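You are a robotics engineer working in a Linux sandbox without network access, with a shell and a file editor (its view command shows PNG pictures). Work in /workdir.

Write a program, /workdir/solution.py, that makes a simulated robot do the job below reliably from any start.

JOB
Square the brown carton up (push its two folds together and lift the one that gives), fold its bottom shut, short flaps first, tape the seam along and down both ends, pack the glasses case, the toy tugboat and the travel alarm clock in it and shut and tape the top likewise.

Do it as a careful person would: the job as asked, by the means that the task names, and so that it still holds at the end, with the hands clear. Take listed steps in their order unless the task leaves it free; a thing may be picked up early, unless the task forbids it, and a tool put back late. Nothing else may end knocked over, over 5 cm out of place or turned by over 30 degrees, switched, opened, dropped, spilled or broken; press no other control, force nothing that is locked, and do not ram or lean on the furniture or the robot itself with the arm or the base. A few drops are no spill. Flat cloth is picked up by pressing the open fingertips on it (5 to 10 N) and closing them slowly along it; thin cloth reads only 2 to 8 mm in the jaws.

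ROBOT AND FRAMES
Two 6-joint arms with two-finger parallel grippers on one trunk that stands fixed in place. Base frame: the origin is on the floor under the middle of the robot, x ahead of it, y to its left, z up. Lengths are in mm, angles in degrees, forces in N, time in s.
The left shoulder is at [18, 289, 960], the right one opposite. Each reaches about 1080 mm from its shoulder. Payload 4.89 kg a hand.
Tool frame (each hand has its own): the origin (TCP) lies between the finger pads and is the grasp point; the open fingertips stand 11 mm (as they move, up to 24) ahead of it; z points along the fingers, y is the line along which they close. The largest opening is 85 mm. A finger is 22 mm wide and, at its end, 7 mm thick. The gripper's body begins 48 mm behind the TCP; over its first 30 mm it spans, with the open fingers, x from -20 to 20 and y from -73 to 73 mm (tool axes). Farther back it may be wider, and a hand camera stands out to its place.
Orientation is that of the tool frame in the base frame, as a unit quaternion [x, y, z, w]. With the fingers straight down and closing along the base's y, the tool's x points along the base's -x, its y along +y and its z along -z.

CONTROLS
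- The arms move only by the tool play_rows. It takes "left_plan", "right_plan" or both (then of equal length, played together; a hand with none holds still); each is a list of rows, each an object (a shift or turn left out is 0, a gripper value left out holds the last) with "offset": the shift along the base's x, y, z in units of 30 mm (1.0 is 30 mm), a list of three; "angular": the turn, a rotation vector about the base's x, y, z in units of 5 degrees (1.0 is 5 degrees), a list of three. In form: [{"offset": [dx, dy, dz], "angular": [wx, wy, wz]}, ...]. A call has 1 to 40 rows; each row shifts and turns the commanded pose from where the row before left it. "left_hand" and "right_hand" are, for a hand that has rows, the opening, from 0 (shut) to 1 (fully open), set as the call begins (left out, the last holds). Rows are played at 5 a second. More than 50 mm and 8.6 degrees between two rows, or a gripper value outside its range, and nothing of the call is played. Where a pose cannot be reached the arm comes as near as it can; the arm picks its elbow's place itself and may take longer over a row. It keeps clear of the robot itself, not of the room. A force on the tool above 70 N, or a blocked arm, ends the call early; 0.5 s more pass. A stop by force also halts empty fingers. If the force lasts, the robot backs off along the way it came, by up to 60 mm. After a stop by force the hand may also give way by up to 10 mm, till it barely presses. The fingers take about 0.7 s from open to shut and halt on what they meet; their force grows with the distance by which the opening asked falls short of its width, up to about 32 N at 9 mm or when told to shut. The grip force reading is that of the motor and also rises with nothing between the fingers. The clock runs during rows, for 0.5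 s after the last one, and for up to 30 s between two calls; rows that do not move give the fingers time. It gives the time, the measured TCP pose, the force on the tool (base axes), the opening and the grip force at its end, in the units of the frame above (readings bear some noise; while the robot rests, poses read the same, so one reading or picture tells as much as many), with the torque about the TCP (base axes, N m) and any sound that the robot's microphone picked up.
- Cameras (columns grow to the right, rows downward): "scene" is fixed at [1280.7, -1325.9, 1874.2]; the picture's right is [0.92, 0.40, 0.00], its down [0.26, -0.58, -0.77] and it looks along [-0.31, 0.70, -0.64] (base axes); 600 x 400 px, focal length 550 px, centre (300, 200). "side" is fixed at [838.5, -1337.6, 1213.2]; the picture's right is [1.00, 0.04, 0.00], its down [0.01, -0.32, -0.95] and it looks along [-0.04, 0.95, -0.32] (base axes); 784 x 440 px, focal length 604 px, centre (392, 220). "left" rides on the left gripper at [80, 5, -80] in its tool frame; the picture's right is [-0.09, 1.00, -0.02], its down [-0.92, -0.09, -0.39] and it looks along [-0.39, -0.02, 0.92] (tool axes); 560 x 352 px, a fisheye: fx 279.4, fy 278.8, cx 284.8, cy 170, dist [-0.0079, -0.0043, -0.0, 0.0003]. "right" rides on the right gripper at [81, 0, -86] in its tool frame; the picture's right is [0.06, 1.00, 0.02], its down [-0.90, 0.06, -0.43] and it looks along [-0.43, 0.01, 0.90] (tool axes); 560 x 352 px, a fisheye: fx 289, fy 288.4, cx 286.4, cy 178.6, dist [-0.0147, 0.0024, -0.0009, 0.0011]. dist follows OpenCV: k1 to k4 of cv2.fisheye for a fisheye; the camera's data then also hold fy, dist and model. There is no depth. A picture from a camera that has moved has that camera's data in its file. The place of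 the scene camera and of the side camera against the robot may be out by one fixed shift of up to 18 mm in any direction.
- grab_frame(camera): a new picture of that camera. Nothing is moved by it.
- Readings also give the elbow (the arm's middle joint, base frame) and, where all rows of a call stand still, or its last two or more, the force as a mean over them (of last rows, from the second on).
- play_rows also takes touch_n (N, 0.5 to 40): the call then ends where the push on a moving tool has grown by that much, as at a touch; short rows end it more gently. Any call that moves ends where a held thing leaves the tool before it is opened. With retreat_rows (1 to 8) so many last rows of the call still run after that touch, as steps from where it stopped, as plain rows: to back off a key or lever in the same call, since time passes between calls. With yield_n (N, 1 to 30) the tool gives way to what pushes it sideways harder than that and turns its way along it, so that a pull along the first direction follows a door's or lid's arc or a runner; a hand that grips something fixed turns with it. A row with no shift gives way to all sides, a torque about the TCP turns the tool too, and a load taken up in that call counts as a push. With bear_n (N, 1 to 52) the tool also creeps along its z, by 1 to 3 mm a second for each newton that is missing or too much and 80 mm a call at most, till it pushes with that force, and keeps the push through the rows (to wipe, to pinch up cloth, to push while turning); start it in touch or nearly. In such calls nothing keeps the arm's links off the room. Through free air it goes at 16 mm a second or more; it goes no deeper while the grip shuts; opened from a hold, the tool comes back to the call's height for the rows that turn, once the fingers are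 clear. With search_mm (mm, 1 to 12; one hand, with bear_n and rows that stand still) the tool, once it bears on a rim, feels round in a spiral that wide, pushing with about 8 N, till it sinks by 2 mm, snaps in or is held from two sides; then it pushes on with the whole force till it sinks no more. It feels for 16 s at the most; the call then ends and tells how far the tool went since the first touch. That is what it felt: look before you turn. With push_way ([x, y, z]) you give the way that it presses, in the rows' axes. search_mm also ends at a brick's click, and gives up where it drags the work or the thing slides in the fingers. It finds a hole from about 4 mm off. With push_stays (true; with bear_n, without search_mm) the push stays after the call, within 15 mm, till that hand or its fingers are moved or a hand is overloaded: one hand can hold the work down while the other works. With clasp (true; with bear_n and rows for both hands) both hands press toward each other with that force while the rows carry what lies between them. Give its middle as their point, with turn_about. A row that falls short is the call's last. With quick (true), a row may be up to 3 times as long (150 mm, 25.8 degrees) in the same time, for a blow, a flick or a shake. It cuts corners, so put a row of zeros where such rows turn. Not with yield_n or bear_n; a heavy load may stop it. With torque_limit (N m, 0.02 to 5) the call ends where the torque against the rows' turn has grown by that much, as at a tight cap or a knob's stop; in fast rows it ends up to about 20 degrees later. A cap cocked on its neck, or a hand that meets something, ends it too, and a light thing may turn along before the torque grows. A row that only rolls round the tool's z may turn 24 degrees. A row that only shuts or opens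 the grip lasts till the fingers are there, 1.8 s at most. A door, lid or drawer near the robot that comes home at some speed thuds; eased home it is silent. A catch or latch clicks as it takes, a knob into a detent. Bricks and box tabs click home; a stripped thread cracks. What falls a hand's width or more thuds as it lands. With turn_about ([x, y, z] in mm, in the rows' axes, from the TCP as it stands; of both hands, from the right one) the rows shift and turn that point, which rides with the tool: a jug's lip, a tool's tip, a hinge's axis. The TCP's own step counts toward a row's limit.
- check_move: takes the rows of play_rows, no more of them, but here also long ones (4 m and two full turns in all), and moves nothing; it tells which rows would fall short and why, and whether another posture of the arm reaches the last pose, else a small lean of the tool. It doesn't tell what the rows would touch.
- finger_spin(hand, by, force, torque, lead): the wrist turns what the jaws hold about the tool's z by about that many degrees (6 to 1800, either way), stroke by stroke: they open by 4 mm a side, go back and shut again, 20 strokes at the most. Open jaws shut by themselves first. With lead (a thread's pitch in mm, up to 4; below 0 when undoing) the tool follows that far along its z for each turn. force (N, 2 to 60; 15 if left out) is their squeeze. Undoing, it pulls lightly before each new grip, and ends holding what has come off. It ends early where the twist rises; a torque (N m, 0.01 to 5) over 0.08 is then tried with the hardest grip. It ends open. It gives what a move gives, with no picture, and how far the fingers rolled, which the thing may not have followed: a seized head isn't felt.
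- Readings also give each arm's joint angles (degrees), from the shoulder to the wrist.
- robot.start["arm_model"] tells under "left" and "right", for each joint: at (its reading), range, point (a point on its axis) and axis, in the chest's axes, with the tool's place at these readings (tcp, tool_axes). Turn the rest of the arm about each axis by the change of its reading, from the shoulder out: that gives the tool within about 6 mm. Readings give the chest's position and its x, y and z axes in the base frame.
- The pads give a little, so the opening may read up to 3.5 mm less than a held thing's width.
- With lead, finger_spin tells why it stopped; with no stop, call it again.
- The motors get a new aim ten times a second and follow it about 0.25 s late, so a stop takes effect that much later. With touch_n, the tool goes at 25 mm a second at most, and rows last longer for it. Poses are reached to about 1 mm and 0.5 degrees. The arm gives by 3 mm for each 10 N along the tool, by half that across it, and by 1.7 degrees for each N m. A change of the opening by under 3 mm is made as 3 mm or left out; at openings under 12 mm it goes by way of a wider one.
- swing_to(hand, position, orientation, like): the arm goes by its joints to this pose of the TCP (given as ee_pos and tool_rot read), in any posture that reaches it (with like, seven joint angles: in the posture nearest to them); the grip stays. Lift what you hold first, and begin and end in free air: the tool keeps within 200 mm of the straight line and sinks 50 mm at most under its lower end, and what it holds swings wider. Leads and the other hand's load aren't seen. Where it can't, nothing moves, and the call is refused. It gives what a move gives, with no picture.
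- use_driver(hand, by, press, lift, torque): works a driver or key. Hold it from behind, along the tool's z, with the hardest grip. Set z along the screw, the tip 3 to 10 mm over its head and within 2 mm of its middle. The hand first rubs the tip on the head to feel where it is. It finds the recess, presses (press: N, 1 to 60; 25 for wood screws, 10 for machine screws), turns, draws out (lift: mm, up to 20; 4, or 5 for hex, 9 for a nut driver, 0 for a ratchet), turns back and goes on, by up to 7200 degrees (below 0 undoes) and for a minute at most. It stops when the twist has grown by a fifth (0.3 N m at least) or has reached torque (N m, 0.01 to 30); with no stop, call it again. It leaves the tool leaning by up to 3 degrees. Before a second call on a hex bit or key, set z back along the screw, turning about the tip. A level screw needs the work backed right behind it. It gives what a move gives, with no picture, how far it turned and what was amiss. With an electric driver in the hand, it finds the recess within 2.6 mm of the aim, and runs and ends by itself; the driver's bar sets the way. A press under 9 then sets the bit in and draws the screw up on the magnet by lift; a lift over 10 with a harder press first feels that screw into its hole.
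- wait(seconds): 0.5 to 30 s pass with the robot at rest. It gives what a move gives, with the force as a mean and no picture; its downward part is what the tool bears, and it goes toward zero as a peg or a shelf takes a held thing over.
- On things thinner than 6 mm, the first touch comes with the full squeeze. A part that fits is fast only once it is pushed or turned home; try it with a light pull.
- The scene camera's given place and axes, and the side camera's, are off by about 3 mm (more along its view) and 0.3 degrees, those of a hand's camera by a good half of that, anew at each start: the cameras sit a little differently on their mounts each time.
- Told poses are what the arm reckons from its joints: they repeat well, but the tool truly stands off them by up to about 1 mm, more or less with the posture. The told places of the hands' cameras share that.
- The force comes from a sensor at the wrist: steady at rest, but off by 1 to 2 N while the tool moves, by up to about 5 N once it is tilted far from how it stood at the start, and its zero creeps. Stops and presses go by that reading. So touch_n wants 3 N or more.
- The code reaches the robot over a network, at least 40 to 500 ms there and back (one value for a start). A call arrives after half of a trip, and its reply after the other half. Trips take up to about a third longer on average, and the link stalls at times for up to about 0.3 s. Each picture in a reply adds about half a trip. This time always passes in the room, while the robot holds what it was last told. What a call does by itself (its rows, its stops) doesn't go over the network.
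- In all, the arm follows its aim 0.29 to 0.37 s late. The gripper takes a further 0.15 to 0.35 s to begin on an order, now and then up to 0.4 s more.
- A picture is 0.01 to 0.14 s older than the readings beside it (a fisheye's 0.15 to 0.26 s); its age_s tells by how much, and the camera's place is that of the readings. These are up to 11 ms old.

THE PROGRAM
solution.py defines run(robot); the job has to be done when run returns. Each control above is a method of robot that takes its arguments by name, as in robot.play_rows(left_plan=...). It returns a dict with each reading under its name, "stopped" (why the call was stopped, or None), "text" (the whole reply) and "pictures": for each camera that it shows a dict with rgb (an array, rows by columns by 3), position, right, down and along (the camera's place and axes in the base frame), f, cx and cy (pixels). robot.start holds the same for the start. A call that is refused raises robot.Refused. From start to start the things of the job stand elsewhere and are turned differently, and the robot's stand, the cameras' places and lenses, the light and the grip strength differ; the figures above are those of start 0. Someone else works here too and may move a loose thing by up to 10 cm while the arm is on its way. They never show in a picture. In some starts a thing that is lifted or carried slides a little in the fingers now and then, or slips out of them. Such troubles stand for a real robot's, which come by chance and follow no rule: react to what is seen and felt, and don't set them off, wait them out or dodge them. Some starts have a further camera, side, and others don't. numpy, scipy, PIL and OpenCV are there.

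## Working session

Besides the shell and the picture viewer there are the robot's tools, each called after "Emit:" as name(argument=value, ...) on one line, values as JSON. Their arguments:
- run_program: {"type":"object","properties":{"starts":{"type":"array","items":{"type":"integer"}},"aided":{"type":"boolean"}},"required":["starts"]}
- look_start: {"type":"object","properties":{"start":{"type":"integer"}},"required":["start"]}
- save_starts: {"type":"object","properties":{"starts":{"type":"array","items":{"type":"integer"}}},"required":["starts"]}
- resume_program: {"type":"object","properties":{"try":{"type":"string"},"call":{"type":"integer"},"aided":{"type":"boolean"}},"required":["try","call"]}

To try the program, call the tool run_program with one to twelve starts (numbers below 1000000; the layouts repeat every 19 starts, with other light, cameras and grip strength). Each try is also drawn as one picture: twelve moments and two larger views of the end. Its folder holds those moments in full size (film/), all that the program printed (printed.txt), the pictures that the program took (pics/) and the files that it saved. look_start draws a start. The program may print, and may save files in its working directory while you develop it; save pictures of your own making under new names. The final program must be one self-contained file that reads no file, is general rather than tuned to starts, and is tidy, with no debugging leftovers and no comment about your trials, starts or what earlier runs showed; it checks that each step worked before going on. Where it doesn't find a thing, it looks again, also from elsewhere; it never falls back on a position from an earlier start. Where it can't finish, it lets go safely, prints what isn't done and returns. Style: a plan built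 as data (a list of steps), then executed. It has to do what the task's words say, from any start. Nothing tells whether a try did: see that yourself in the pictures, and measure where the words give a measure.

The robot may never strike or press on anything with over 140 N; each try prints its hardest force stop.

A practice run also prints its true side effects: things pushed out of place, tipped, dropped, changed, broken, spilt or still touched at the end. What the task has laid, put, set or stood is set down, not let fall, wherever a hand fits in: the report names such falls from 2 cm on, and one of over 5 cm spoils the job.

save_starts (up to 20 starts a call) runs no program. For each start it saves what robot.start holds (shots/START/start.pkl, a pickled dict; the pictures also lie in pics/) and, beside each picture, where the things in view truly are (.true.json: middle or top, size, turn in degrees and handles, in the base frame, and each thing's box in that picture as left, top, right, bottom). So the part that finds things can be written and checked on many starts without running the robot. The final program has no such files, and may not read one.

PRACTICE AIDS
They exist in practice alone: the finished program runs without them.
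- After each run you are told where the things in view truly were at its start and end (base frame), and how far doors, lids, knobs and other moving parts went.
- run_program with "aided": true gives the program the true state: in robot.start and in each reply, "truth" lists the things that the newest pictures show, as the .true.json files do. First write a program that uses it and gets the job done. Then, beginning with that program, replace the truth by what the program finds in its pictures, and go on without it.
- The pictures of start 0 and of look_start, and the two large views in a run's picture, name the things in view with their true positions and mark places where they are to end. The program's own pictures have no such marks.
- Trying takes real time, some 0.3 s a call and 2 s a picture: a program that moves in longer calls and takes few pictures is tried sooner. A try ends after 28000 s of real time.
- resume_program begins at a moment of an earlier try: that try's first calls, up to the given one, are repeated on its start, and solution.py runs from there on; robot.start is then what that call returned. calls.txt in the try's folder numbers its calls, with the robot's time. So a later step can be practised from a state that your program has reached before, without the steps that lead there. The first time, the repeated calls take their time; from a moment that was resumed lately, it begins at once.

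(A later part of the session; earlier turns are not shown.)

```bash
cd /workdir && wc -l src/*.py && cat src/i_steps.py
```

```text
  113 src/a_geometry.py
  159 src/b_arm.py
  145 src/c_motion.py
  198 src/d_vision.py
   84 src/e_things.py
  296 src/f_moves.py
  193 src/g_bench.py
  162 src/h_worker.py
  481 src/i_steps.py
 1831 total


# ---------------------------------------------------------------- laying out the work

LOOSE = (CARTON,) + GOODS
LYING, UPENDED, UPRIGHT = 77.0, HALF_HEIGHT + FLAP, HALF_HEIGHT
AREA = 75.0
TRIES = 8


def squared_at(flat):
    """The frame of the squared carton, with its x toward the right hand, and the roll that brings its bottom up."""
    reverse = lifter_at(flat) == 'left'
    return flat @ placed(-75, 0, 0, 180 * reverse), 90 if reverse else -90


def lifter_at(flat):
    return 'right' if flat[1, 0] < 0 else 'left'


def ground(place, moves, shape):
    """The part of the table that a manoeuvre on the carton needs for itself, as a box."""
    points = [block(*shape.bounds)]
    for _, moment in postures(place[None], moves):
        for hand, posture in moment.items():
            (centres,), radii = part(arm_balls(hand, *posture), MOVING)
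            local = apply(inv(place), centres)
            low = local[:, 2] - radii < AREA
            points += [local[low] + side * radii[low, None] for side in (-1, 1)]
    return box_around(place, card(*points).bounds)


class Planner(Worker):
    """Chooses where on the table the work is done, and brings the things to where the arms can handle them."""

    def __init__(self, robot):
        super().__init__(robot)
        self.work_spot = self.flat_spot = self.held = None
        self.reserved = {}
        self.quarter = self.side = 0

    def spots(self, bounds, pitch, yaws, margin):
        """Frames all over the table in which a thing lies well within its edges."""
        grid = apply(self.top, block(*[np.arange(-h, h, pitch) for h in HALF_TABLE], [0]))
        grid = grid[np.linalg.norm(grid[:, :2], axis=1) < 1150]
        places = np.array([frame(point) for point in grid])[:, None] @ np.array([turn(Z, yaw) for yaw in yaws])
        places = places.reshape(-1, 4, 4)
        return places[self.on_table(spread(places, block(*bounds))).min(-1) > margin]

    def strain(self, places, needs, skip, extra=()):
        """For each frame, how cramped the arms are by a list of needs, each met by any of its variants."""
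        strain = np.zeros(len(places))
        for variants, body in needs:
            kept = np.isfinite(strain)
            room = np.max([self.room(places[kept], moves, skip, body, extra) for moves in variants], 0)
            strain[kept] += np.where(room > 0, np.exp(-room / 8), np.inf)
        return strain

    def clearance(self, name, places, boxes):
        """How far a thing in each of these frames is from all the boxes."""
        balls = self.shapes[name].balls
        return np.min([box_gap((spread(places, balls[:, :3]), balls[:, 3]), box) for box in boxes], 0)

    def choose_spots(self):
        tall = standing(UPENDED)
        turns = [([turning(hand, *heights, -90, *clasp) for clasp in CLASPS], tall)
                 for hand in HANDS for heights in ((UPENDED, LYING), (LYING, UPRIGHT))]
        needs = [need for middle in (UPENDED, UPRIGHT) for need in (
            ([folding_short(middle)], standing(middle)),
            (tapings(middle), standing(middle, 90, 90)),
            ([folding_first(middle, *fold) for fold in FOLDS], standing(middle)),
            *[([folding_long(middle, hand, side) for hand in HANDS], standing(middle)) for side in (1, -1)])]
        packs = [([packing(self.shapes[name], *hold) for hold in using_grips(self.shapes[name])[::2]], None) for name in GOODS]
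        places = self.spots(tall.bounds, 20, range(-70, -15, 5), 45)
        places = places[np.linalg.norm(places[:, :2, 3] - (600, 0), axis=1) < 200]
        strain = self.strain(places, needs + turns + packs, LOOSE) + np.exp((100 - self.on_table(places[:, :3, 3])) / 30)
        if not np.isfinite(strain).any():
            raise Trouble('no spot of the table suits both arms')
        self.work_spot = places[np.argmin(strain)]
        print('  work', self.work_spot[:3, 3].round(), round(yaw_of(self.work_spot)), round(strain.min(), 2))  # DEBUG
        manoeuvres = [self.best(self.work_spot, variants, LOOSE, body) for variants, body in needs + turns]
        self.reserved['working'] = [ground(self.work_spot, moves, lying(UPENDED, UPENDED)) for moves in manoeuvres]
        self.choose_flat_spot()
        if not self.can_lift(GUN, self.places[GUN][None], [GUN, *LOOSE])[0]:
            with contextlib.suppress(OutOfReach):
                self.reserved['sliding'].append(box_around(self.drawing(GUN, [GUN, *LOOSE])[-1], TAPE_GUN.bounds))

    def choose_flat_spot(self):
        """Finds a spot for squaring the carton to which it can be slid, and reserves that and the way there."""
        start, places = self.places[CARTON], self.spots(FLAT.bounds, 30, [*range(-160, -10, 10), *range(20, 170, 10)], -20)
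        places = places[np.linalg.norm(places[:, :2, 3] - self.work_spot[:2, 3], axis=1) < 250]
        cost = np.array([distance(start, place)[1] / 300 + distance(squared_at(place)[0], self.work_spot)[0] / 600
                         for place in places])
        for hand in HANDS:
            own = np.array([lifter_at(place) == hand for place in places])
            cost[own] += self.strain(places[own], [([squaring(hand)], None)], LOOSE)
        for k in np.argsort(cost)[:np.isfinite(cost).sum()]:
            way = self.slideway(start, places[k], self.boxes(LOOSE))
            try:
                self.clasp_for(squared_at(places[k])[0], LYING, UPENDED, squared_at(places[k])[1], LOOSE, 10)
                self.slide_for(way, LOOSE)
            except Trouble:
                continue
            self.flat_spot = places[k]
            print('  flat', self.flat_spot[:3, 3].round(), round(yaw_of(self.flat_spot)), round(cost[k], 2))  # DEBUG
            self.reserved['squaring'] = [ground(places[k], squaring(lifter_at(places[k])), FLAT)]
            self.reserved['sliding'] = [box_around(place, [*(FLAT.bounds[:2] + (-15, 15)), (0, AREA)]) for place in way[1:]]
            return
        raise Trouble('the carton cannot be brought to where both arms reach it')

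    def slideway(self, start, goal, boxes):
        """Poses through which the flat carton slides from start to goal past the boxes, or None.

        A short way is bowed, because the carton turns with the fingers only while it slides.
        """
        share, bow = np.linspace(0, 1, 11), max(0, 50 - distance(start, goal)[0] / 2)
        for late, aside in itertools.product((1, 2, 4), (X, -X, Y, -Y) if bow else [X]):
            way = np.array([moved(start, (goal - start)[:3, 3] * (1 - (1 - t) ** late) + bow * sin(180 * t) * aside)
                            @ turn(Z, yaw_of(inv(start) @ goal) * t ** late) for t in share])
            clear = self.clearance(CARTON, way, boxes)
            if np.all(clear >= np.minimum(clear[0] - 4 + 40 * share, 15)):
                return list(way)
        return None

    def slide_for(self, way, skip):
        if way is None:
            raise Trouble('something is in the way of the carton')
        touches = [placed(x, 0, 7, yaw) @ tool_at(0 * Z, leaning(X, lean), X, (11 * (lean > 0), 0, 11))
                   for lean in (0, 30) for x in (0, -80, 80) for yaw in range(0, 360, 90)]
        return self.best(way[0], [dragging(CARTON, hand, touch, 7, [inv(way[0]) @ place for place in way[1:]], opening=STROKE)
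                                  for touch in touches for hand in HANDS], skip)

    def clasp_for(self, place, before, after, degrees, skip, least=0):
        goal = inv(place) @ self.work_spot
        return together(*[self.best(place, [turning(hand, before, after, degrees, *clasp, goal) for clasp in CLASPS],
                                    skip, None, least) for hand in HANDS])

    def awkwardness(self, name, places, grips):
        shape, gone = self.shapes[name], GOODS[:GOODS.index(name)] if name in GOODS else ()
        carton = box_around(self.work_spot, (closed(UPENDED) if name == GUN else standing(UPRIGHT)).bounds + (-15, 15))
        return self.strain(places, [([borrowing(shape, *hold) for hold in grips(shape)], None)], [name, *gone], [carton])

    def can_lift(self, name, places, skip):
        shape = self.shapes[name]
        return np.max([self.room(places, picking(shape, *hold), skip) for hold in carrying_grips(shape)[0]], 0) > 0

    def is_handy(self, name, grips=using_grips, limit=0.5):
        """Whether a thing lies out of the way of the work, and so that it can be taken as its use requires."""
        place, reserved = self.places[name][None], sum(self.reserved.values(), [])
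        return self.clearance(name, place, reserved)[0] > 5 and self.awkwardness(name, place, grips)[0] < limit

    def neighbourliness(self, name, places):
        """How far a thing in each of these frames keeps from the other things, and from the hands that are to take them."""
        gaps, box = [self.clearance(name, places, self.boxes([name])) - 13], box_around(np.eye(4), self.shapes[name].bounds)
        for other in set(self.others(name)) & {GUN, *GOODS}:
            shape, place = self.shapes[other], self.places[other]
            _, grip = max(using_grips(shape), key=lambda hold: self.room(place[None], picking(shape, *hold), [name, other])[0])
            balls = hand_balls(grip_width(shape, grip) + 22)
            gaps.append(box_gap((spread(inv(places) @ place @ grip, balls[:, :3]), balls[:, 3]), box))
        return np.min(gaps, 0)

    def park(self, name, grips=using_grips):
        """Carries a thing to a handy place. Returns False if no hand can do so from where it lies."""
        start, shape = self.places[name], self.shapes[name]
        places = self.spots(np.maximum(shape.bounds, -110), 30, range(0, 360, 15), 25)
        clear = np.minimum(self.clearance(name, places, sum(self.reserved.values(), [])), self.neighbourliness(name, places)) - 12
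        places, clear = places[clear > 0], clear[clear > 0]
        cost = self.awkwardness(name, places, grips) + 0.5 * np.exp(-clear / 20) + np.exp(-self.on_table(places[:, :3, 3]) / 60)
        cost += [distance(start, place)[0] / 1000 + distance(start, place)[1] / 1000 for place in places]
        places, cost, options = places[np.argsort(cost)[:400]], np.sort(cost)[:400], []
        for holds in carrying_grips(shape):
            for hand, grip in [] if options else holds:
                room = self.room(start[None], picking(shape, hand, grip), [name])[0]
                if room > 0 and len(places):
                    total = cost + 2 * np.exp(-room / 8) + self.strain(places, [([putting(shape, hand, grip)], None)], [name])
                    options += [(total.min(), hand, grip, places[np.argmin(total)])] * int(np.isfinite(total).any())
        if not options:
            return False
        _, hand, grip, place = min(options, key=lambda option: option[0])
        print('  park', name, hand, place[:3, 3].round(), round(yaw_of(place)), round(_, 2))  # DEBUG
        self.pick(name, hand, grip)
        self.put(name, hand, grip, place)
        return True

    def pick(self, name, hand, grip):
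        self.held = name, hand, grip
        self.perform(self.places[name], picking(self.shapes[name], hand, grip))
        del self.things[name]

    def put(self, name, hand, grip, place):
        self.perform(place, putting(self.shapes[name], hand, grip))
        self.note(name, place)
        self.held = None

    def pulls(self, name, hand, skip):
        """The shifts that best bring a thing nearer to a hand and into the open, in the thing's own frame."""
        place, balls = self.places[name], self.shapes[name].balls[:, :3]
        shifts = np.array([(*point, 0) for length in (130, 70) for point in circle(0, 0, length)])
        ways = np.array([[place @ frame(share * shift) for shift in shifts] for share in (0, 0.15, 0.5, 1)])
        clear, ends = self.clearance(name, ways, self.boxes(skip)), ways[-1, :, :3, 3]
        cost = np.linalg.norm(ends - shoulder(hand), axis=1).clip(min=850) - 0.3 * clear[-1].clip(max=100)
        cost -= 60 * self.can_lift(name, ways[-1], skip) + 0.5 * self.on_table(spread(ways[-1], balls)).min(-1).clip(max=0)
        free = (clear.min(0) > min(clear[0, 0] - 3, 20)) & (self.on_table(ends) > 55)
        return [frame(shifts[k]) for k in np.argsort(cost) if free[k]][:4]

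    def drawing(self, name, skip):
        """The means, hand and moves by which a thing is drawn, by its top, to where it is easier to take; and that place."""
        place, shape = self.places[name], self.shapes[name]
        hands = sorted(HANDS, key=lambda each: np.linalg.norm(shoulder(each) - place[:3, 3]))
        for means, hand in itertools.product(SLANTS, hands):
            if means is raking and (shape is not TAPE_GUN or CASE not in self.things or self.shapes[CASE] is not GLASSES_CASE):
                break
            home = unit(apply(inv(place), shoulder(hand)) * (1, 1, 0))
            slants = np.concatenate([np.array([turn(Z, yaw) for yaw in range(0, 360, 3)]) @ slant for slant in SLANTS[means]])
            for pull in self.pulls(name, hand, skip):
                for point in purchases(means, shape, home, unit(pull[:3, 3])):
                    touches = moved(slants, point)
                    room = self.room(place @ touches, [move('fly', {hand: np.eye(4)}, opening=0)], skip)
                    touches = touches[np.argsort(-room, kind='stable')[:min(25, np.sum(room > 0))]]
                    if self.on_table(apply(place, [point, apply(pull, point)])).min() > 20:
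                        with contextlib.suppress(Trouble):
                            moves = self.best(place, [means(name, hand, touch, pull) for touch in touches], skip)
                            return means, hand, moves, place @ pull
        raise OutOfReach('the %s lies out of reach' % name)

    @contextlib.contextmanager
    def keeping_free(self, name, place):
        """Reserves, for a while, the room around a place of a thing."""
        self.reserved[name] = [box_around(place, np.add(self.shapes[name].bounds, (-70, 70)))]
        try:
            yield
        finally:
            del self.reserved[name]

    def draw(self, name):
        means, hand, moves, goal = self.drawing(name, [name])
        print('  draw', name, means.__name__, hand, 'by (%.0f,%.0f) to %.0f' % (*(goal - self.places[name])[:2, 3], np.linalg.norm((goal[:3, 3] - shoulder(hand))[:2])))  # DEBUG
        if means is raking:
            with self.keeping_free(name, goal):
                _, grip = self.fetch(CASE, lambda _: [(hand, turn(Z, yaw) @ RAKE_GRIP) for yaw in (0, 180)])[0]
            self.pick(CASE, hand, grip)
        self.perform(self.places[name], moves)
        self.note(name, goal)
        if means is raking:
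            self.put(CASE, hand, grip, self.places[CASE])

    def make_room(self, name):
        """Takes away one of the goods that lie close to a thing. Returns False if there is none that can be."""
        place = self.places[name]
        near = [other for other in self.others(name) if other in GOODS and self.clearance(name, place, [self.things[other]]) < 45]
        for other in near:
            self.locate(other)
        with self.keeping_free(name, place):
            return any(map(self.park, near))

    def roomiest(self, places, moves, skip):
        room = self.room(places, moves, skip)
        if room.max(initial=0) <= 0:
            raise Trouble('the arms have no room for this')
        return places[np.argmax(room)]

    def turn_gun_over(self):
        """Rights a gun that has fallen on its roll. Returns False if no hand can take it where it lies."""
        place, on_edge = self.places[GUN], ON_EDGE @ ROLL_GRIP
        for hand, by_plate in carrying_grips(OVERTURNED_GUN)[0]:
            by_handle = frame(GUN_GRIP[:3, 3], by_plate[:3, :3])
            if self.room(place[None], picking(OVERTURNED_GUN, hand, by_plate) + putting(TAPE_GUN, hand, by_handle), [GUN])[0] > 0:
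                break
        else:
            return False
        moves = righting(hand, by_plate, by_handle)
        spots = self.spots(np.clip(TAPE_GUN.bounds, -80, 80), 50, range(0, 360, 15), 0)
        free = spots[self.clearance(GUN, spots, self.boxes([GUN])) > 10]
        aloft = self.roomiest(np.concatenate([moved(spots, height * Z) for height in (220, 280, 340, 400)]), moves, [GUN])
        refuge = self.roomiest(free, putting(TAPE_GUN, OTHER[hand], on_edge), [GUN])
        print('  aloft', aloft[:3, 3].round(), round(yaw_of(aloft)), self.room(aloft[None], moves, [GUN]))  # DEBUG
        self.pick(GUN, hand, by_plate)
        try:
            self.perform(aloft, moves)
        finally:
            if len(self.load[OTHER[hand]]):
                self.held, self.places[GUN] = (GUN, OTHER[hand], on_edge), refuge
        self.held, self.shapes[GUN] = (GUN, hand, by_handle), TAPE_GUN
        self.put(GUN, hand, by_handle, place)
        return True

    def fetch(self, name, grips=using_grips):
        """Sees to it that a thing lies handy. Returns the hands and grips that can take it for its use."""
        for limit in np.linspace(0.5, 1.5, 10):
            place, shape = self.locate(name), self.shapes[name]
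            if shape is not OVERTURNED_GUN and self.is_handy(name, grips, limit):
                rooms = [self.room(place[None], borrowing(shape, *hold), [name])[0] for hold in grips(shape)]
                return [hold for hold, room in zip(grips(shape), rooms) if room >= min(4, max(rooms))]
            carried = self.turn_gun_over() if shape is OVERTURNED_GUN else self.park(name, grips)
            if not carried and not self.make_room(name):
                self.draw(name)
        raise Trouble('the %s cannot be taken' % name)


# ---------------------------------------------------------------- the steps of the job

class Packer(Planner):
    """Each step ends with a check and raises Trouble if it fails; it can then be taken again."""

    def survey(self):
        if self.top is None:
            self.shift(dict.fromkeys(HANDS, 80 * Z))
        shots = self.overview()
        self.table = table_level(shots)
        self.find_table(shots)
        self.feel_table(self.bare_spot(shots))
        missing = set(self.find_table(shots)) - {LEAFLET}
        if missing:
            raise Trouble('not found: ' + ', '.join(sorted(missing)))

    def clear_spots(self):
        for name in GOODS:
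            if not self.is_handy(name):
                self.fetch(name)

    def slide_carton(self):
        for slack in (1, 1, 1, 1.5, 2):
            place = self.locate(CARTON)
            length, angle = distance(place, self.flat_spot)
            if length < 15 * slack and angle < 4 * slack:
                del self.reserved['sliding']
                return
            way = self.slideway(place, self.flat_spot, self.boxes([CARTON]))
            self.perform(place, self.slide_for(way, [CARTON]))
            self.note(CARTON, self.flat_spot)
        raise Trouble('the carton does not slide')

    def fetch_gun(self):
        """A gun that is out of reach stops the job only once the tape is needed."""
        with contextlib.suppress(OutOfReach):
            self.fetch(GUN)

    def reshape(self, moves, place, shape):
        """Makes a manoeuvre on the carton, and looks whether that left it in the new shape."""
        self.forms[CARTON] = [shape, self.shapes[CARTON]]
        self.perform(self.places[CARTON], moves)
        self.note(CARTON, place, max(self.forms[CARTON], key=lambda form: form.bounds[2, 1]))
        self.locate(CARTON)
        if self.shapes[CARTON] is not shape:
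            raise Trouble('the carton has not taken its new shape')
        self.forms[CARTON] = [shape]

    def square(self, shape):
        flat = self.places[CARTON]
        if self.shapes[CARTON] is FLAT:
            place, self.quarter = squared_at(flat)
            self.reshape(self.best(flat, [squaring(lifter_at(flat))], [CARTON]), place, shape)

    def roll_over(self, before, after, shape):
        if self.shapes[CARTON] is not shape:
            degrees = self.quarter if after == UPENDED else -90
            self.reshape(self.clasp_for(self.places[CARTON], before, after, degrees, [CARTON]), self.work_spot, shape)
        self.reserved.pop('squaring', None)

    def settle(self, middle, variants, skip, body=None):
        """The number of a manoeuvre's roomiest variant. If the carton has strayed too far for it, it is first carried back."""
        for _ in range(3):
            place = self.places[CARTON]
            rooms = np.array([self.room(np.array([place, self.work_spot]), moves, skip, body) for moves in variants])
            here, there = rooms.max(0)
            if here > np.clip(there - 3, 0, 4) and distance(place, self.work_spot)[0] < 40:
                return rooms[:, 0].argmax()
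            if there <= 0:
                break
            self.reshape(self.clasp_for(place, middle, middle, 0, [CARTON]), self.work_spot, self.shapes[CARTON])
        raise Trouble('the arms have no room around the carton')

    def fold_short(self, middle):
        self.settle(middle, [folding_short(middle)], [CARTON])
        self.reshape(folding_short(middle), self.places[CARTON], standing(middle, 72))

    def fold_first(self, middle, *shapes):
        if self.shapes[CARTON] is not shapes[self.side > 0]:
            variants = [folding_first(middle, *fold) for fold in FOLDS]
            chosen = self.settle(middle, variants, [CARTON], standing(middle))
            self.side = FOLDS[chosen][1]
            self.reshape(variants[chosen], self.places[CARTON], shapes[self.side > 0])

    def fold_second(self, middle, shape):
        if self.shapes[CARTON] is not shape:
            variants = [folding_long(middle, hand, -self.side) for hand in HANDS]
            self.reshape(variants[self.settle(middle, variants, [CARTON], standing(middle))], self.places[CARTON], shape)

    def tape(self, middle, shut):
        if self.shapes[CARTON] is shut and self.is_taped(middle + HALF_HEIGHT):
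            return
        (hand, grip), = self.fetch(GUN)
        weight = WEIGHTS[self.settle(middle, tapings(middle), [CARTON, GUN], standing(middle, 90, 90))]
        self.forms[CARTON] = [shut, standing(middle, 90, AJAR)]
        self.pick(GUN, hand, grip)
        self.perform(self.places[CARTON], taping(middle, grip, *weight))
        self.rest(OTHER[hand])
        self.put(GUN, hand, grip, self.places[GUN])
        self.locate(CARTON)
        if self.shapes[CARTON] is not shut or not self.is_taped(middle + HALF_HEIGHT):
            raise Trouble('the tape does not hold the seam and both ends')

    def pack(self, name):
        """A thing that is nowhere on the table may have slipped into the carton."""
        with contextlib.suppress(Unseen):
            holds, shape = self.fetch(name), self.shapes[name]
            hand, grip = holds[self.settle(UPRIGHT, [packing(shape, *hold) for hold in holds], [CARTON, name])]
            self.pick(name, hand, grip)
            self.perform(self.places[CARTON], packing(shape, hand, grip))
        if not self.is_packed(name):
            raise Trouble('the %s is not in the carton' % name)
        del self.forms[name]
        self.things.pop(name, None)
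        self.held = None

    def withdraw(self, hand):
        if self.room_gap(self.balls(hand)) < 15:
            self.shift({hand: -25 * self.aim[hand][:3, 2]}, step=10)
        for _ in range(5):
            if self.room_gap(self.balls(hand)) < 15:
                self.shift({hand: 45 * Z}, step=15)
        if self.held and hand == self.held[1]:
            name, _, grip = self.held
            if len(self.load[hand]) and self.opening(hand) > 10:
                self.put(name, hand, grip, self.places[name])
            self.load[hand], self.held = NOTHING, None
            self.note(name, self.places[name])
        self.rest(hand)

    def let_go(self):
        """Takes both hands back as well as can be, and lays what one of them still holds where it was taken from."""
        for hand in 3 * sorted(HANDS, key=lambda each: len(self.load[each])):
            with contextlib.suppress(Trouble, self.robot.Refused):
                self.withdraw(hand)

    def attempt(self, text, step, *arguments):
        """Takes a step, again if need be. Returns whether it worked."""
        for count in range(TRIES):
            try:
                if count and self.work_spot is not None:
                    self.locate(CARTON)
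                step(self, *arguments)
                return True
            except (Trouble, self.robot.Refused) as trouble:
                print('Could not %s: %s.' % (text, str(trouble).split(';')[0]))
                troubled(self, str(trouble).split(';')[0])  # DEBUG
                self.let_go()
        return False


def closing(side, middle):
    return [('fold the short %s flaps' % side, Packer.fold_short, middle),
            ('fold the first long %s flap' % side, Packer.fold_first, middle,
             standing(middle, 85, AJAR, 0), standing(middle, 85, 0, AJAR)),
            ('fold the second long %s flap' % side, Packer.fold_second, middle, standing(middle, 90, AJAR)),
            ('tape the ' + side, Packer.tape, middle, closed(middle))]


PLAN = [
    ('find the table and the things on it', Packer.survey),
    ('choose where to work', Packer.choose_spots),
    ('put aside what is in the way', Packer.clear_spots),
    ('slide the carton within reach of both hands', Packer.slide_carton),
    ('bring the tape gun within reach', Packer.fetch_gun),
    ('square the carton up', Packer.square, lying(UPENDED, UPENDED)),
    ('turn its bottom up', Packer.roll_over, LYING, UPENDED, standing(UPENDED)),
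    *closing('bottom', UPENDED),
    ('lay the carton on its side', Packer.roll_over, UPENDED, LYING, lying(UPENDED, HALF_HEIGHT)),
    ('stand it on its bottom', Packer.roll_over, LYING, UPRIGHT, standing(UPRIGHT)),
    *[('pack the ' + name, Packer.pack, name) for name in GOODS],
    *closing('top', UPRIGHT),
    ('take the hands clear', Packer.rest, *HANDS)]


def run(robot):
    packer = Packer(robot)
    for number, step in enumerate(PLAN):
        if not packer.attempt(*step):
            print('Not done: %s.' % '; '.join(text for text, *_ in PLAN[number:-1] or [step]))
            return
    print('The carton is packed, shut and taped.')
```

```bash
cd /workdir && cat src/h_worker.py
```

```text
# ---------------------------------------------------------------- judging and making manoeuvres

AMPLE = 25.0


def postures(places, moves):
    """Runs through a manoeuvre in many frames at once; yields hand, joints, riding spheres and whether it flew there."""
    opening, load = dict.fromkeys(HANDS, STROKE), dict.fromkeys(HANDS, NOTHING)
    for kind, ways, options in moves:
        for hand in [options['hand']] if 'hand' in options else ways:
            opening[hand] = options.get('opening', options.get('width', opening[hand]))
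            load[hand] = NOTHING if kind == 'release' else options.get('load', load[hand])
        for moment in list(zip(*ways.values()))[::-3][::-1]:
            yield kind == 'fly', {hand: (joints_for(hand, places @ pose), np.vstack([hand_balls(opening[hand]), load[hand]]))
                                  for hand, pose in zip(ways, moment)}


def reach_room(places, moves):
    """For each frame, the degrees left to the joints' limits all through a manoeuvre."""
    room, last = np.full(len(places), AMPLE), {}
    for flown, moment in postures(places, moves):
        for hand, (q, _) in moment.items():
            jump = 0 if flown else np.nan_to_num(np.abs(q - last[hand]).max(-1))
            room, last[hand] = np.min([room, joint_room(q), 100 - jump + 0 * room], 0), q
    return room


class Worker(Bench):
    """Makes manoeuvres. Each kind of move is a method that takes the hands' ways in the base frame."""

    def __init__(self, robot):
        super().__init__(robot)
        self.offset, self.slip, self.zero = {}, {}, self.forces()

    def room(self, places, moves, skip, body=None, extra=()):
        """For each frame, the least room (mm or degrees) that the arms have in a manoeuvre around `body`."""
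        room = reach_room(places, moves)
        kept, balls = room > 0, {}
        for _, moment in postures(places[kept], moves) if kept.any() else ():
            balls.update({hand: arm_balls(hand, *posture) for hand, posture in moment.items()})
            gaps = [room[kept]] + ([link_gap(*balls.values())] if len(balls) == 2 else [])
            for hand in moment:
                centres, radii = part(balls[hand], LINKS)
                gaps += [own_gap(balls[hand]), (centres[..., 2] - radii).min(-1) - self.table]
                gaps += [box_gap(part(balls[hand], MOVING), box) for box in [*self.boxes(skip), *extra]]
                if body:
                    local = (centres - places[kept, None, :3, 3]) @ places[kept, :3, :3]
                    gaps.append(box_gap((local, radii), box_around(np.eye(4), body.bounds)))
            room[kept] = np.min(gaps, 0)
        return room

    def best(self, place, variants, skip, body=None, least=0):
        """The first variant of a manoeuvre that has ample room in one frame, or else the one with most room."""
        chosen = None
        for moves in variants:
            room = self.room(place[None], moves, skip, body)[0] if least < AMPLE else least
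            if room > least:
                chosen, least = moves, room
        if chosen is None:
            raise Trouble('the arms have no room for this')
        return chosen

    def perform(self, place, moves):
        moves = within(place, moves)
        first = next(hand for each in moves for hand in each.ways)
        self.make_way(first, [pose for each in moves for pose in each.ways.get(first, [])])
        self.sounds, self.offset, self.slip = [], dict.fromkeys(HANDS, 0 * Z), dict.fromkeys(HANDS, np.eye(4))
        for kind, ways, options in moves:
            if kind == 'fly':
                self.offset.update(dict.fromkeys(ways, 0 * Z))
            ways = {hand: [moved(pose @ self.slip[hand], self.offset[hand]) for pose in way] for hand, way in ways.items()}
            getattr(self, kind)(ways, **options)
            trace(self, place, kind, ways)  # DEBUG

    def fly(self, ways, opening=None):
        for hand, (pose,) in ways.items():
            self.travel(hand, pose, opening)
        self.wait(0.5)
        self.zero.update({hand: self.force(hand) for hand in ways})

    def glide(self, ways, step=20):
        self.play(ways, step, rest=3)

    def feel(self, ways, force, stiffness, step=10):
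        """Goes toward the last pose as far as it takes to push with that force; later poses are shifted alike."""
        zero = self.forces()
        self.glide({hand: way[:-1] for hand, way in ways.items()}, step)
        self.press({hand: unit((way[-1] - way[-2])[:3, 3]) for hand, way in ways.items()}, force, stiffness, zero)
        for hand, way in ways.items():
            self.offset[hand] = self.offset[hand] + (self.aim[hand] - way[-1])[:3, 3]

    def roll(self, ways, force, stiffness):
        """Comes down on a surface from the first pose, and keeps pressing on it through the others."""
        (hand, (clear, *way)), = ways.items()
        self.glide({hand: [clear]}, 8)
        zero, toward, depth = self.forces(), unit((way[0] - clear)[:3, 3]), 0
        for pose in way:
            self.glide({hand: [moved(pose, depth * toward)]}, 7)
            self.press({hand: toward}, force, stiffness, zero)
            depth = (self.aim[hand] - pose)[:3, 3] @ toward
        self.offset[hand] = self.offset[hand] + (depth - force / stiffness) * toward

    def creep(self, ways, force=6):
        if self.play(ways, 5, rest=3, touch_n=force):
            raise Trouble('something is in the way of the %s hand' % ' or the '.join(ways))

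    def bear(self, ways, force):
        self.play(ways, 2.5, rest=3, touch_n=force)

    def land(self, ways):
        (hand, (pose,)), = ways.items()
        touched = self.play({hand: moved(pose, 15 * Z)}, 5, touch_n=10) or self.play({hand: moved(pose, -15 * Z)}, 1.2, touch_n=4)
        if not touched or distance(self.aim[hand], pose)[0] > 35:
            raise Trouble('the %s hand cannot set its load down' % hand)

    def dwell(self, _, seconds, bearing=None):
        self.wait(seconds)
        for hand, force in (bearing or {}).items():
            if np.linalg.norm(self.force(hand) - self.zero[hand]) < force:
                raise Trouble('the %s hand has missed its flap' % hand)

    def hear(self, _, sound):
        if sound not in ' '.join(self.sounds):
            raise Trouble('the tape was not heard to ' + sound)

    def take(self, _, hand, width, load):
        self.grip(hand, 0)
        self.hold(_, hand, width, load)

    def hold(self, _, hand, width, load):
        if not 0.6 * width < self.opening(hand) < width + 8:
            raise Trouble('the %s hand does not hold what it should' % hand)
        self.load[hand] = load

    def gauge(self, _, hand, grip):
        """Sees from its hub how far the gun has slid and sagged in the jaws; later poses make up for that."""
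        gun = self.pose(hand) @ inv(grip)
        sight = Sight((self.shot(hand)[0], (NOTHING[:, :3], NOTHING[:, 3])), gun @ frame((30, 5, 55)), (55, 55), 0.7)
        sight.colour -= math.log(255)
        found = fit([sight], 'red', [HUB], [(0, 0, sag) for sag in (0, 8, 16)], lambda *slip: gun @ slipped(grip, *slip))
        change = inv(gun) @ found.pose
        x, sag = (change @ grip - grip)[0, 3], math.degrees(math.asin(change[0, 2]))
        print('  gauge %.1f %.1f q%.2f' % (x, sag, found.quality))  # DEBUG
        if found.quality < 0.4 or abs(x) > 20 or abs(sag) > 16:
            raise Trouble('the tape gun sits askew in the hand')
        self.slip[hand] = inv(grip) @ made_up(grip, x, sag)

    def release(self, _, hand, opening):
        self.load[hand] = NOTHING
        self.grip(hand, opening)

    def verify(self, _, name, hands):
        """Makes sure, from where the hands hover, that a thing still is where it was seen."""
        sights = [self.sight(self.shot(hand), self.others(name)) for hand in hands]
        shape = self.shapes[name]
        misfit = doubt(sights, shape.tint, [apply(self.places[name], body) for body in shape.bodies])
        print('  verify %s %.2f' % (name, misfit))  # DEBUG
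        if misfit > self.doubts.get(name, 0.15) + 0.2:
            self.doubts[name] = misfit
            raise Trouble('the %s has moved' % name)
```

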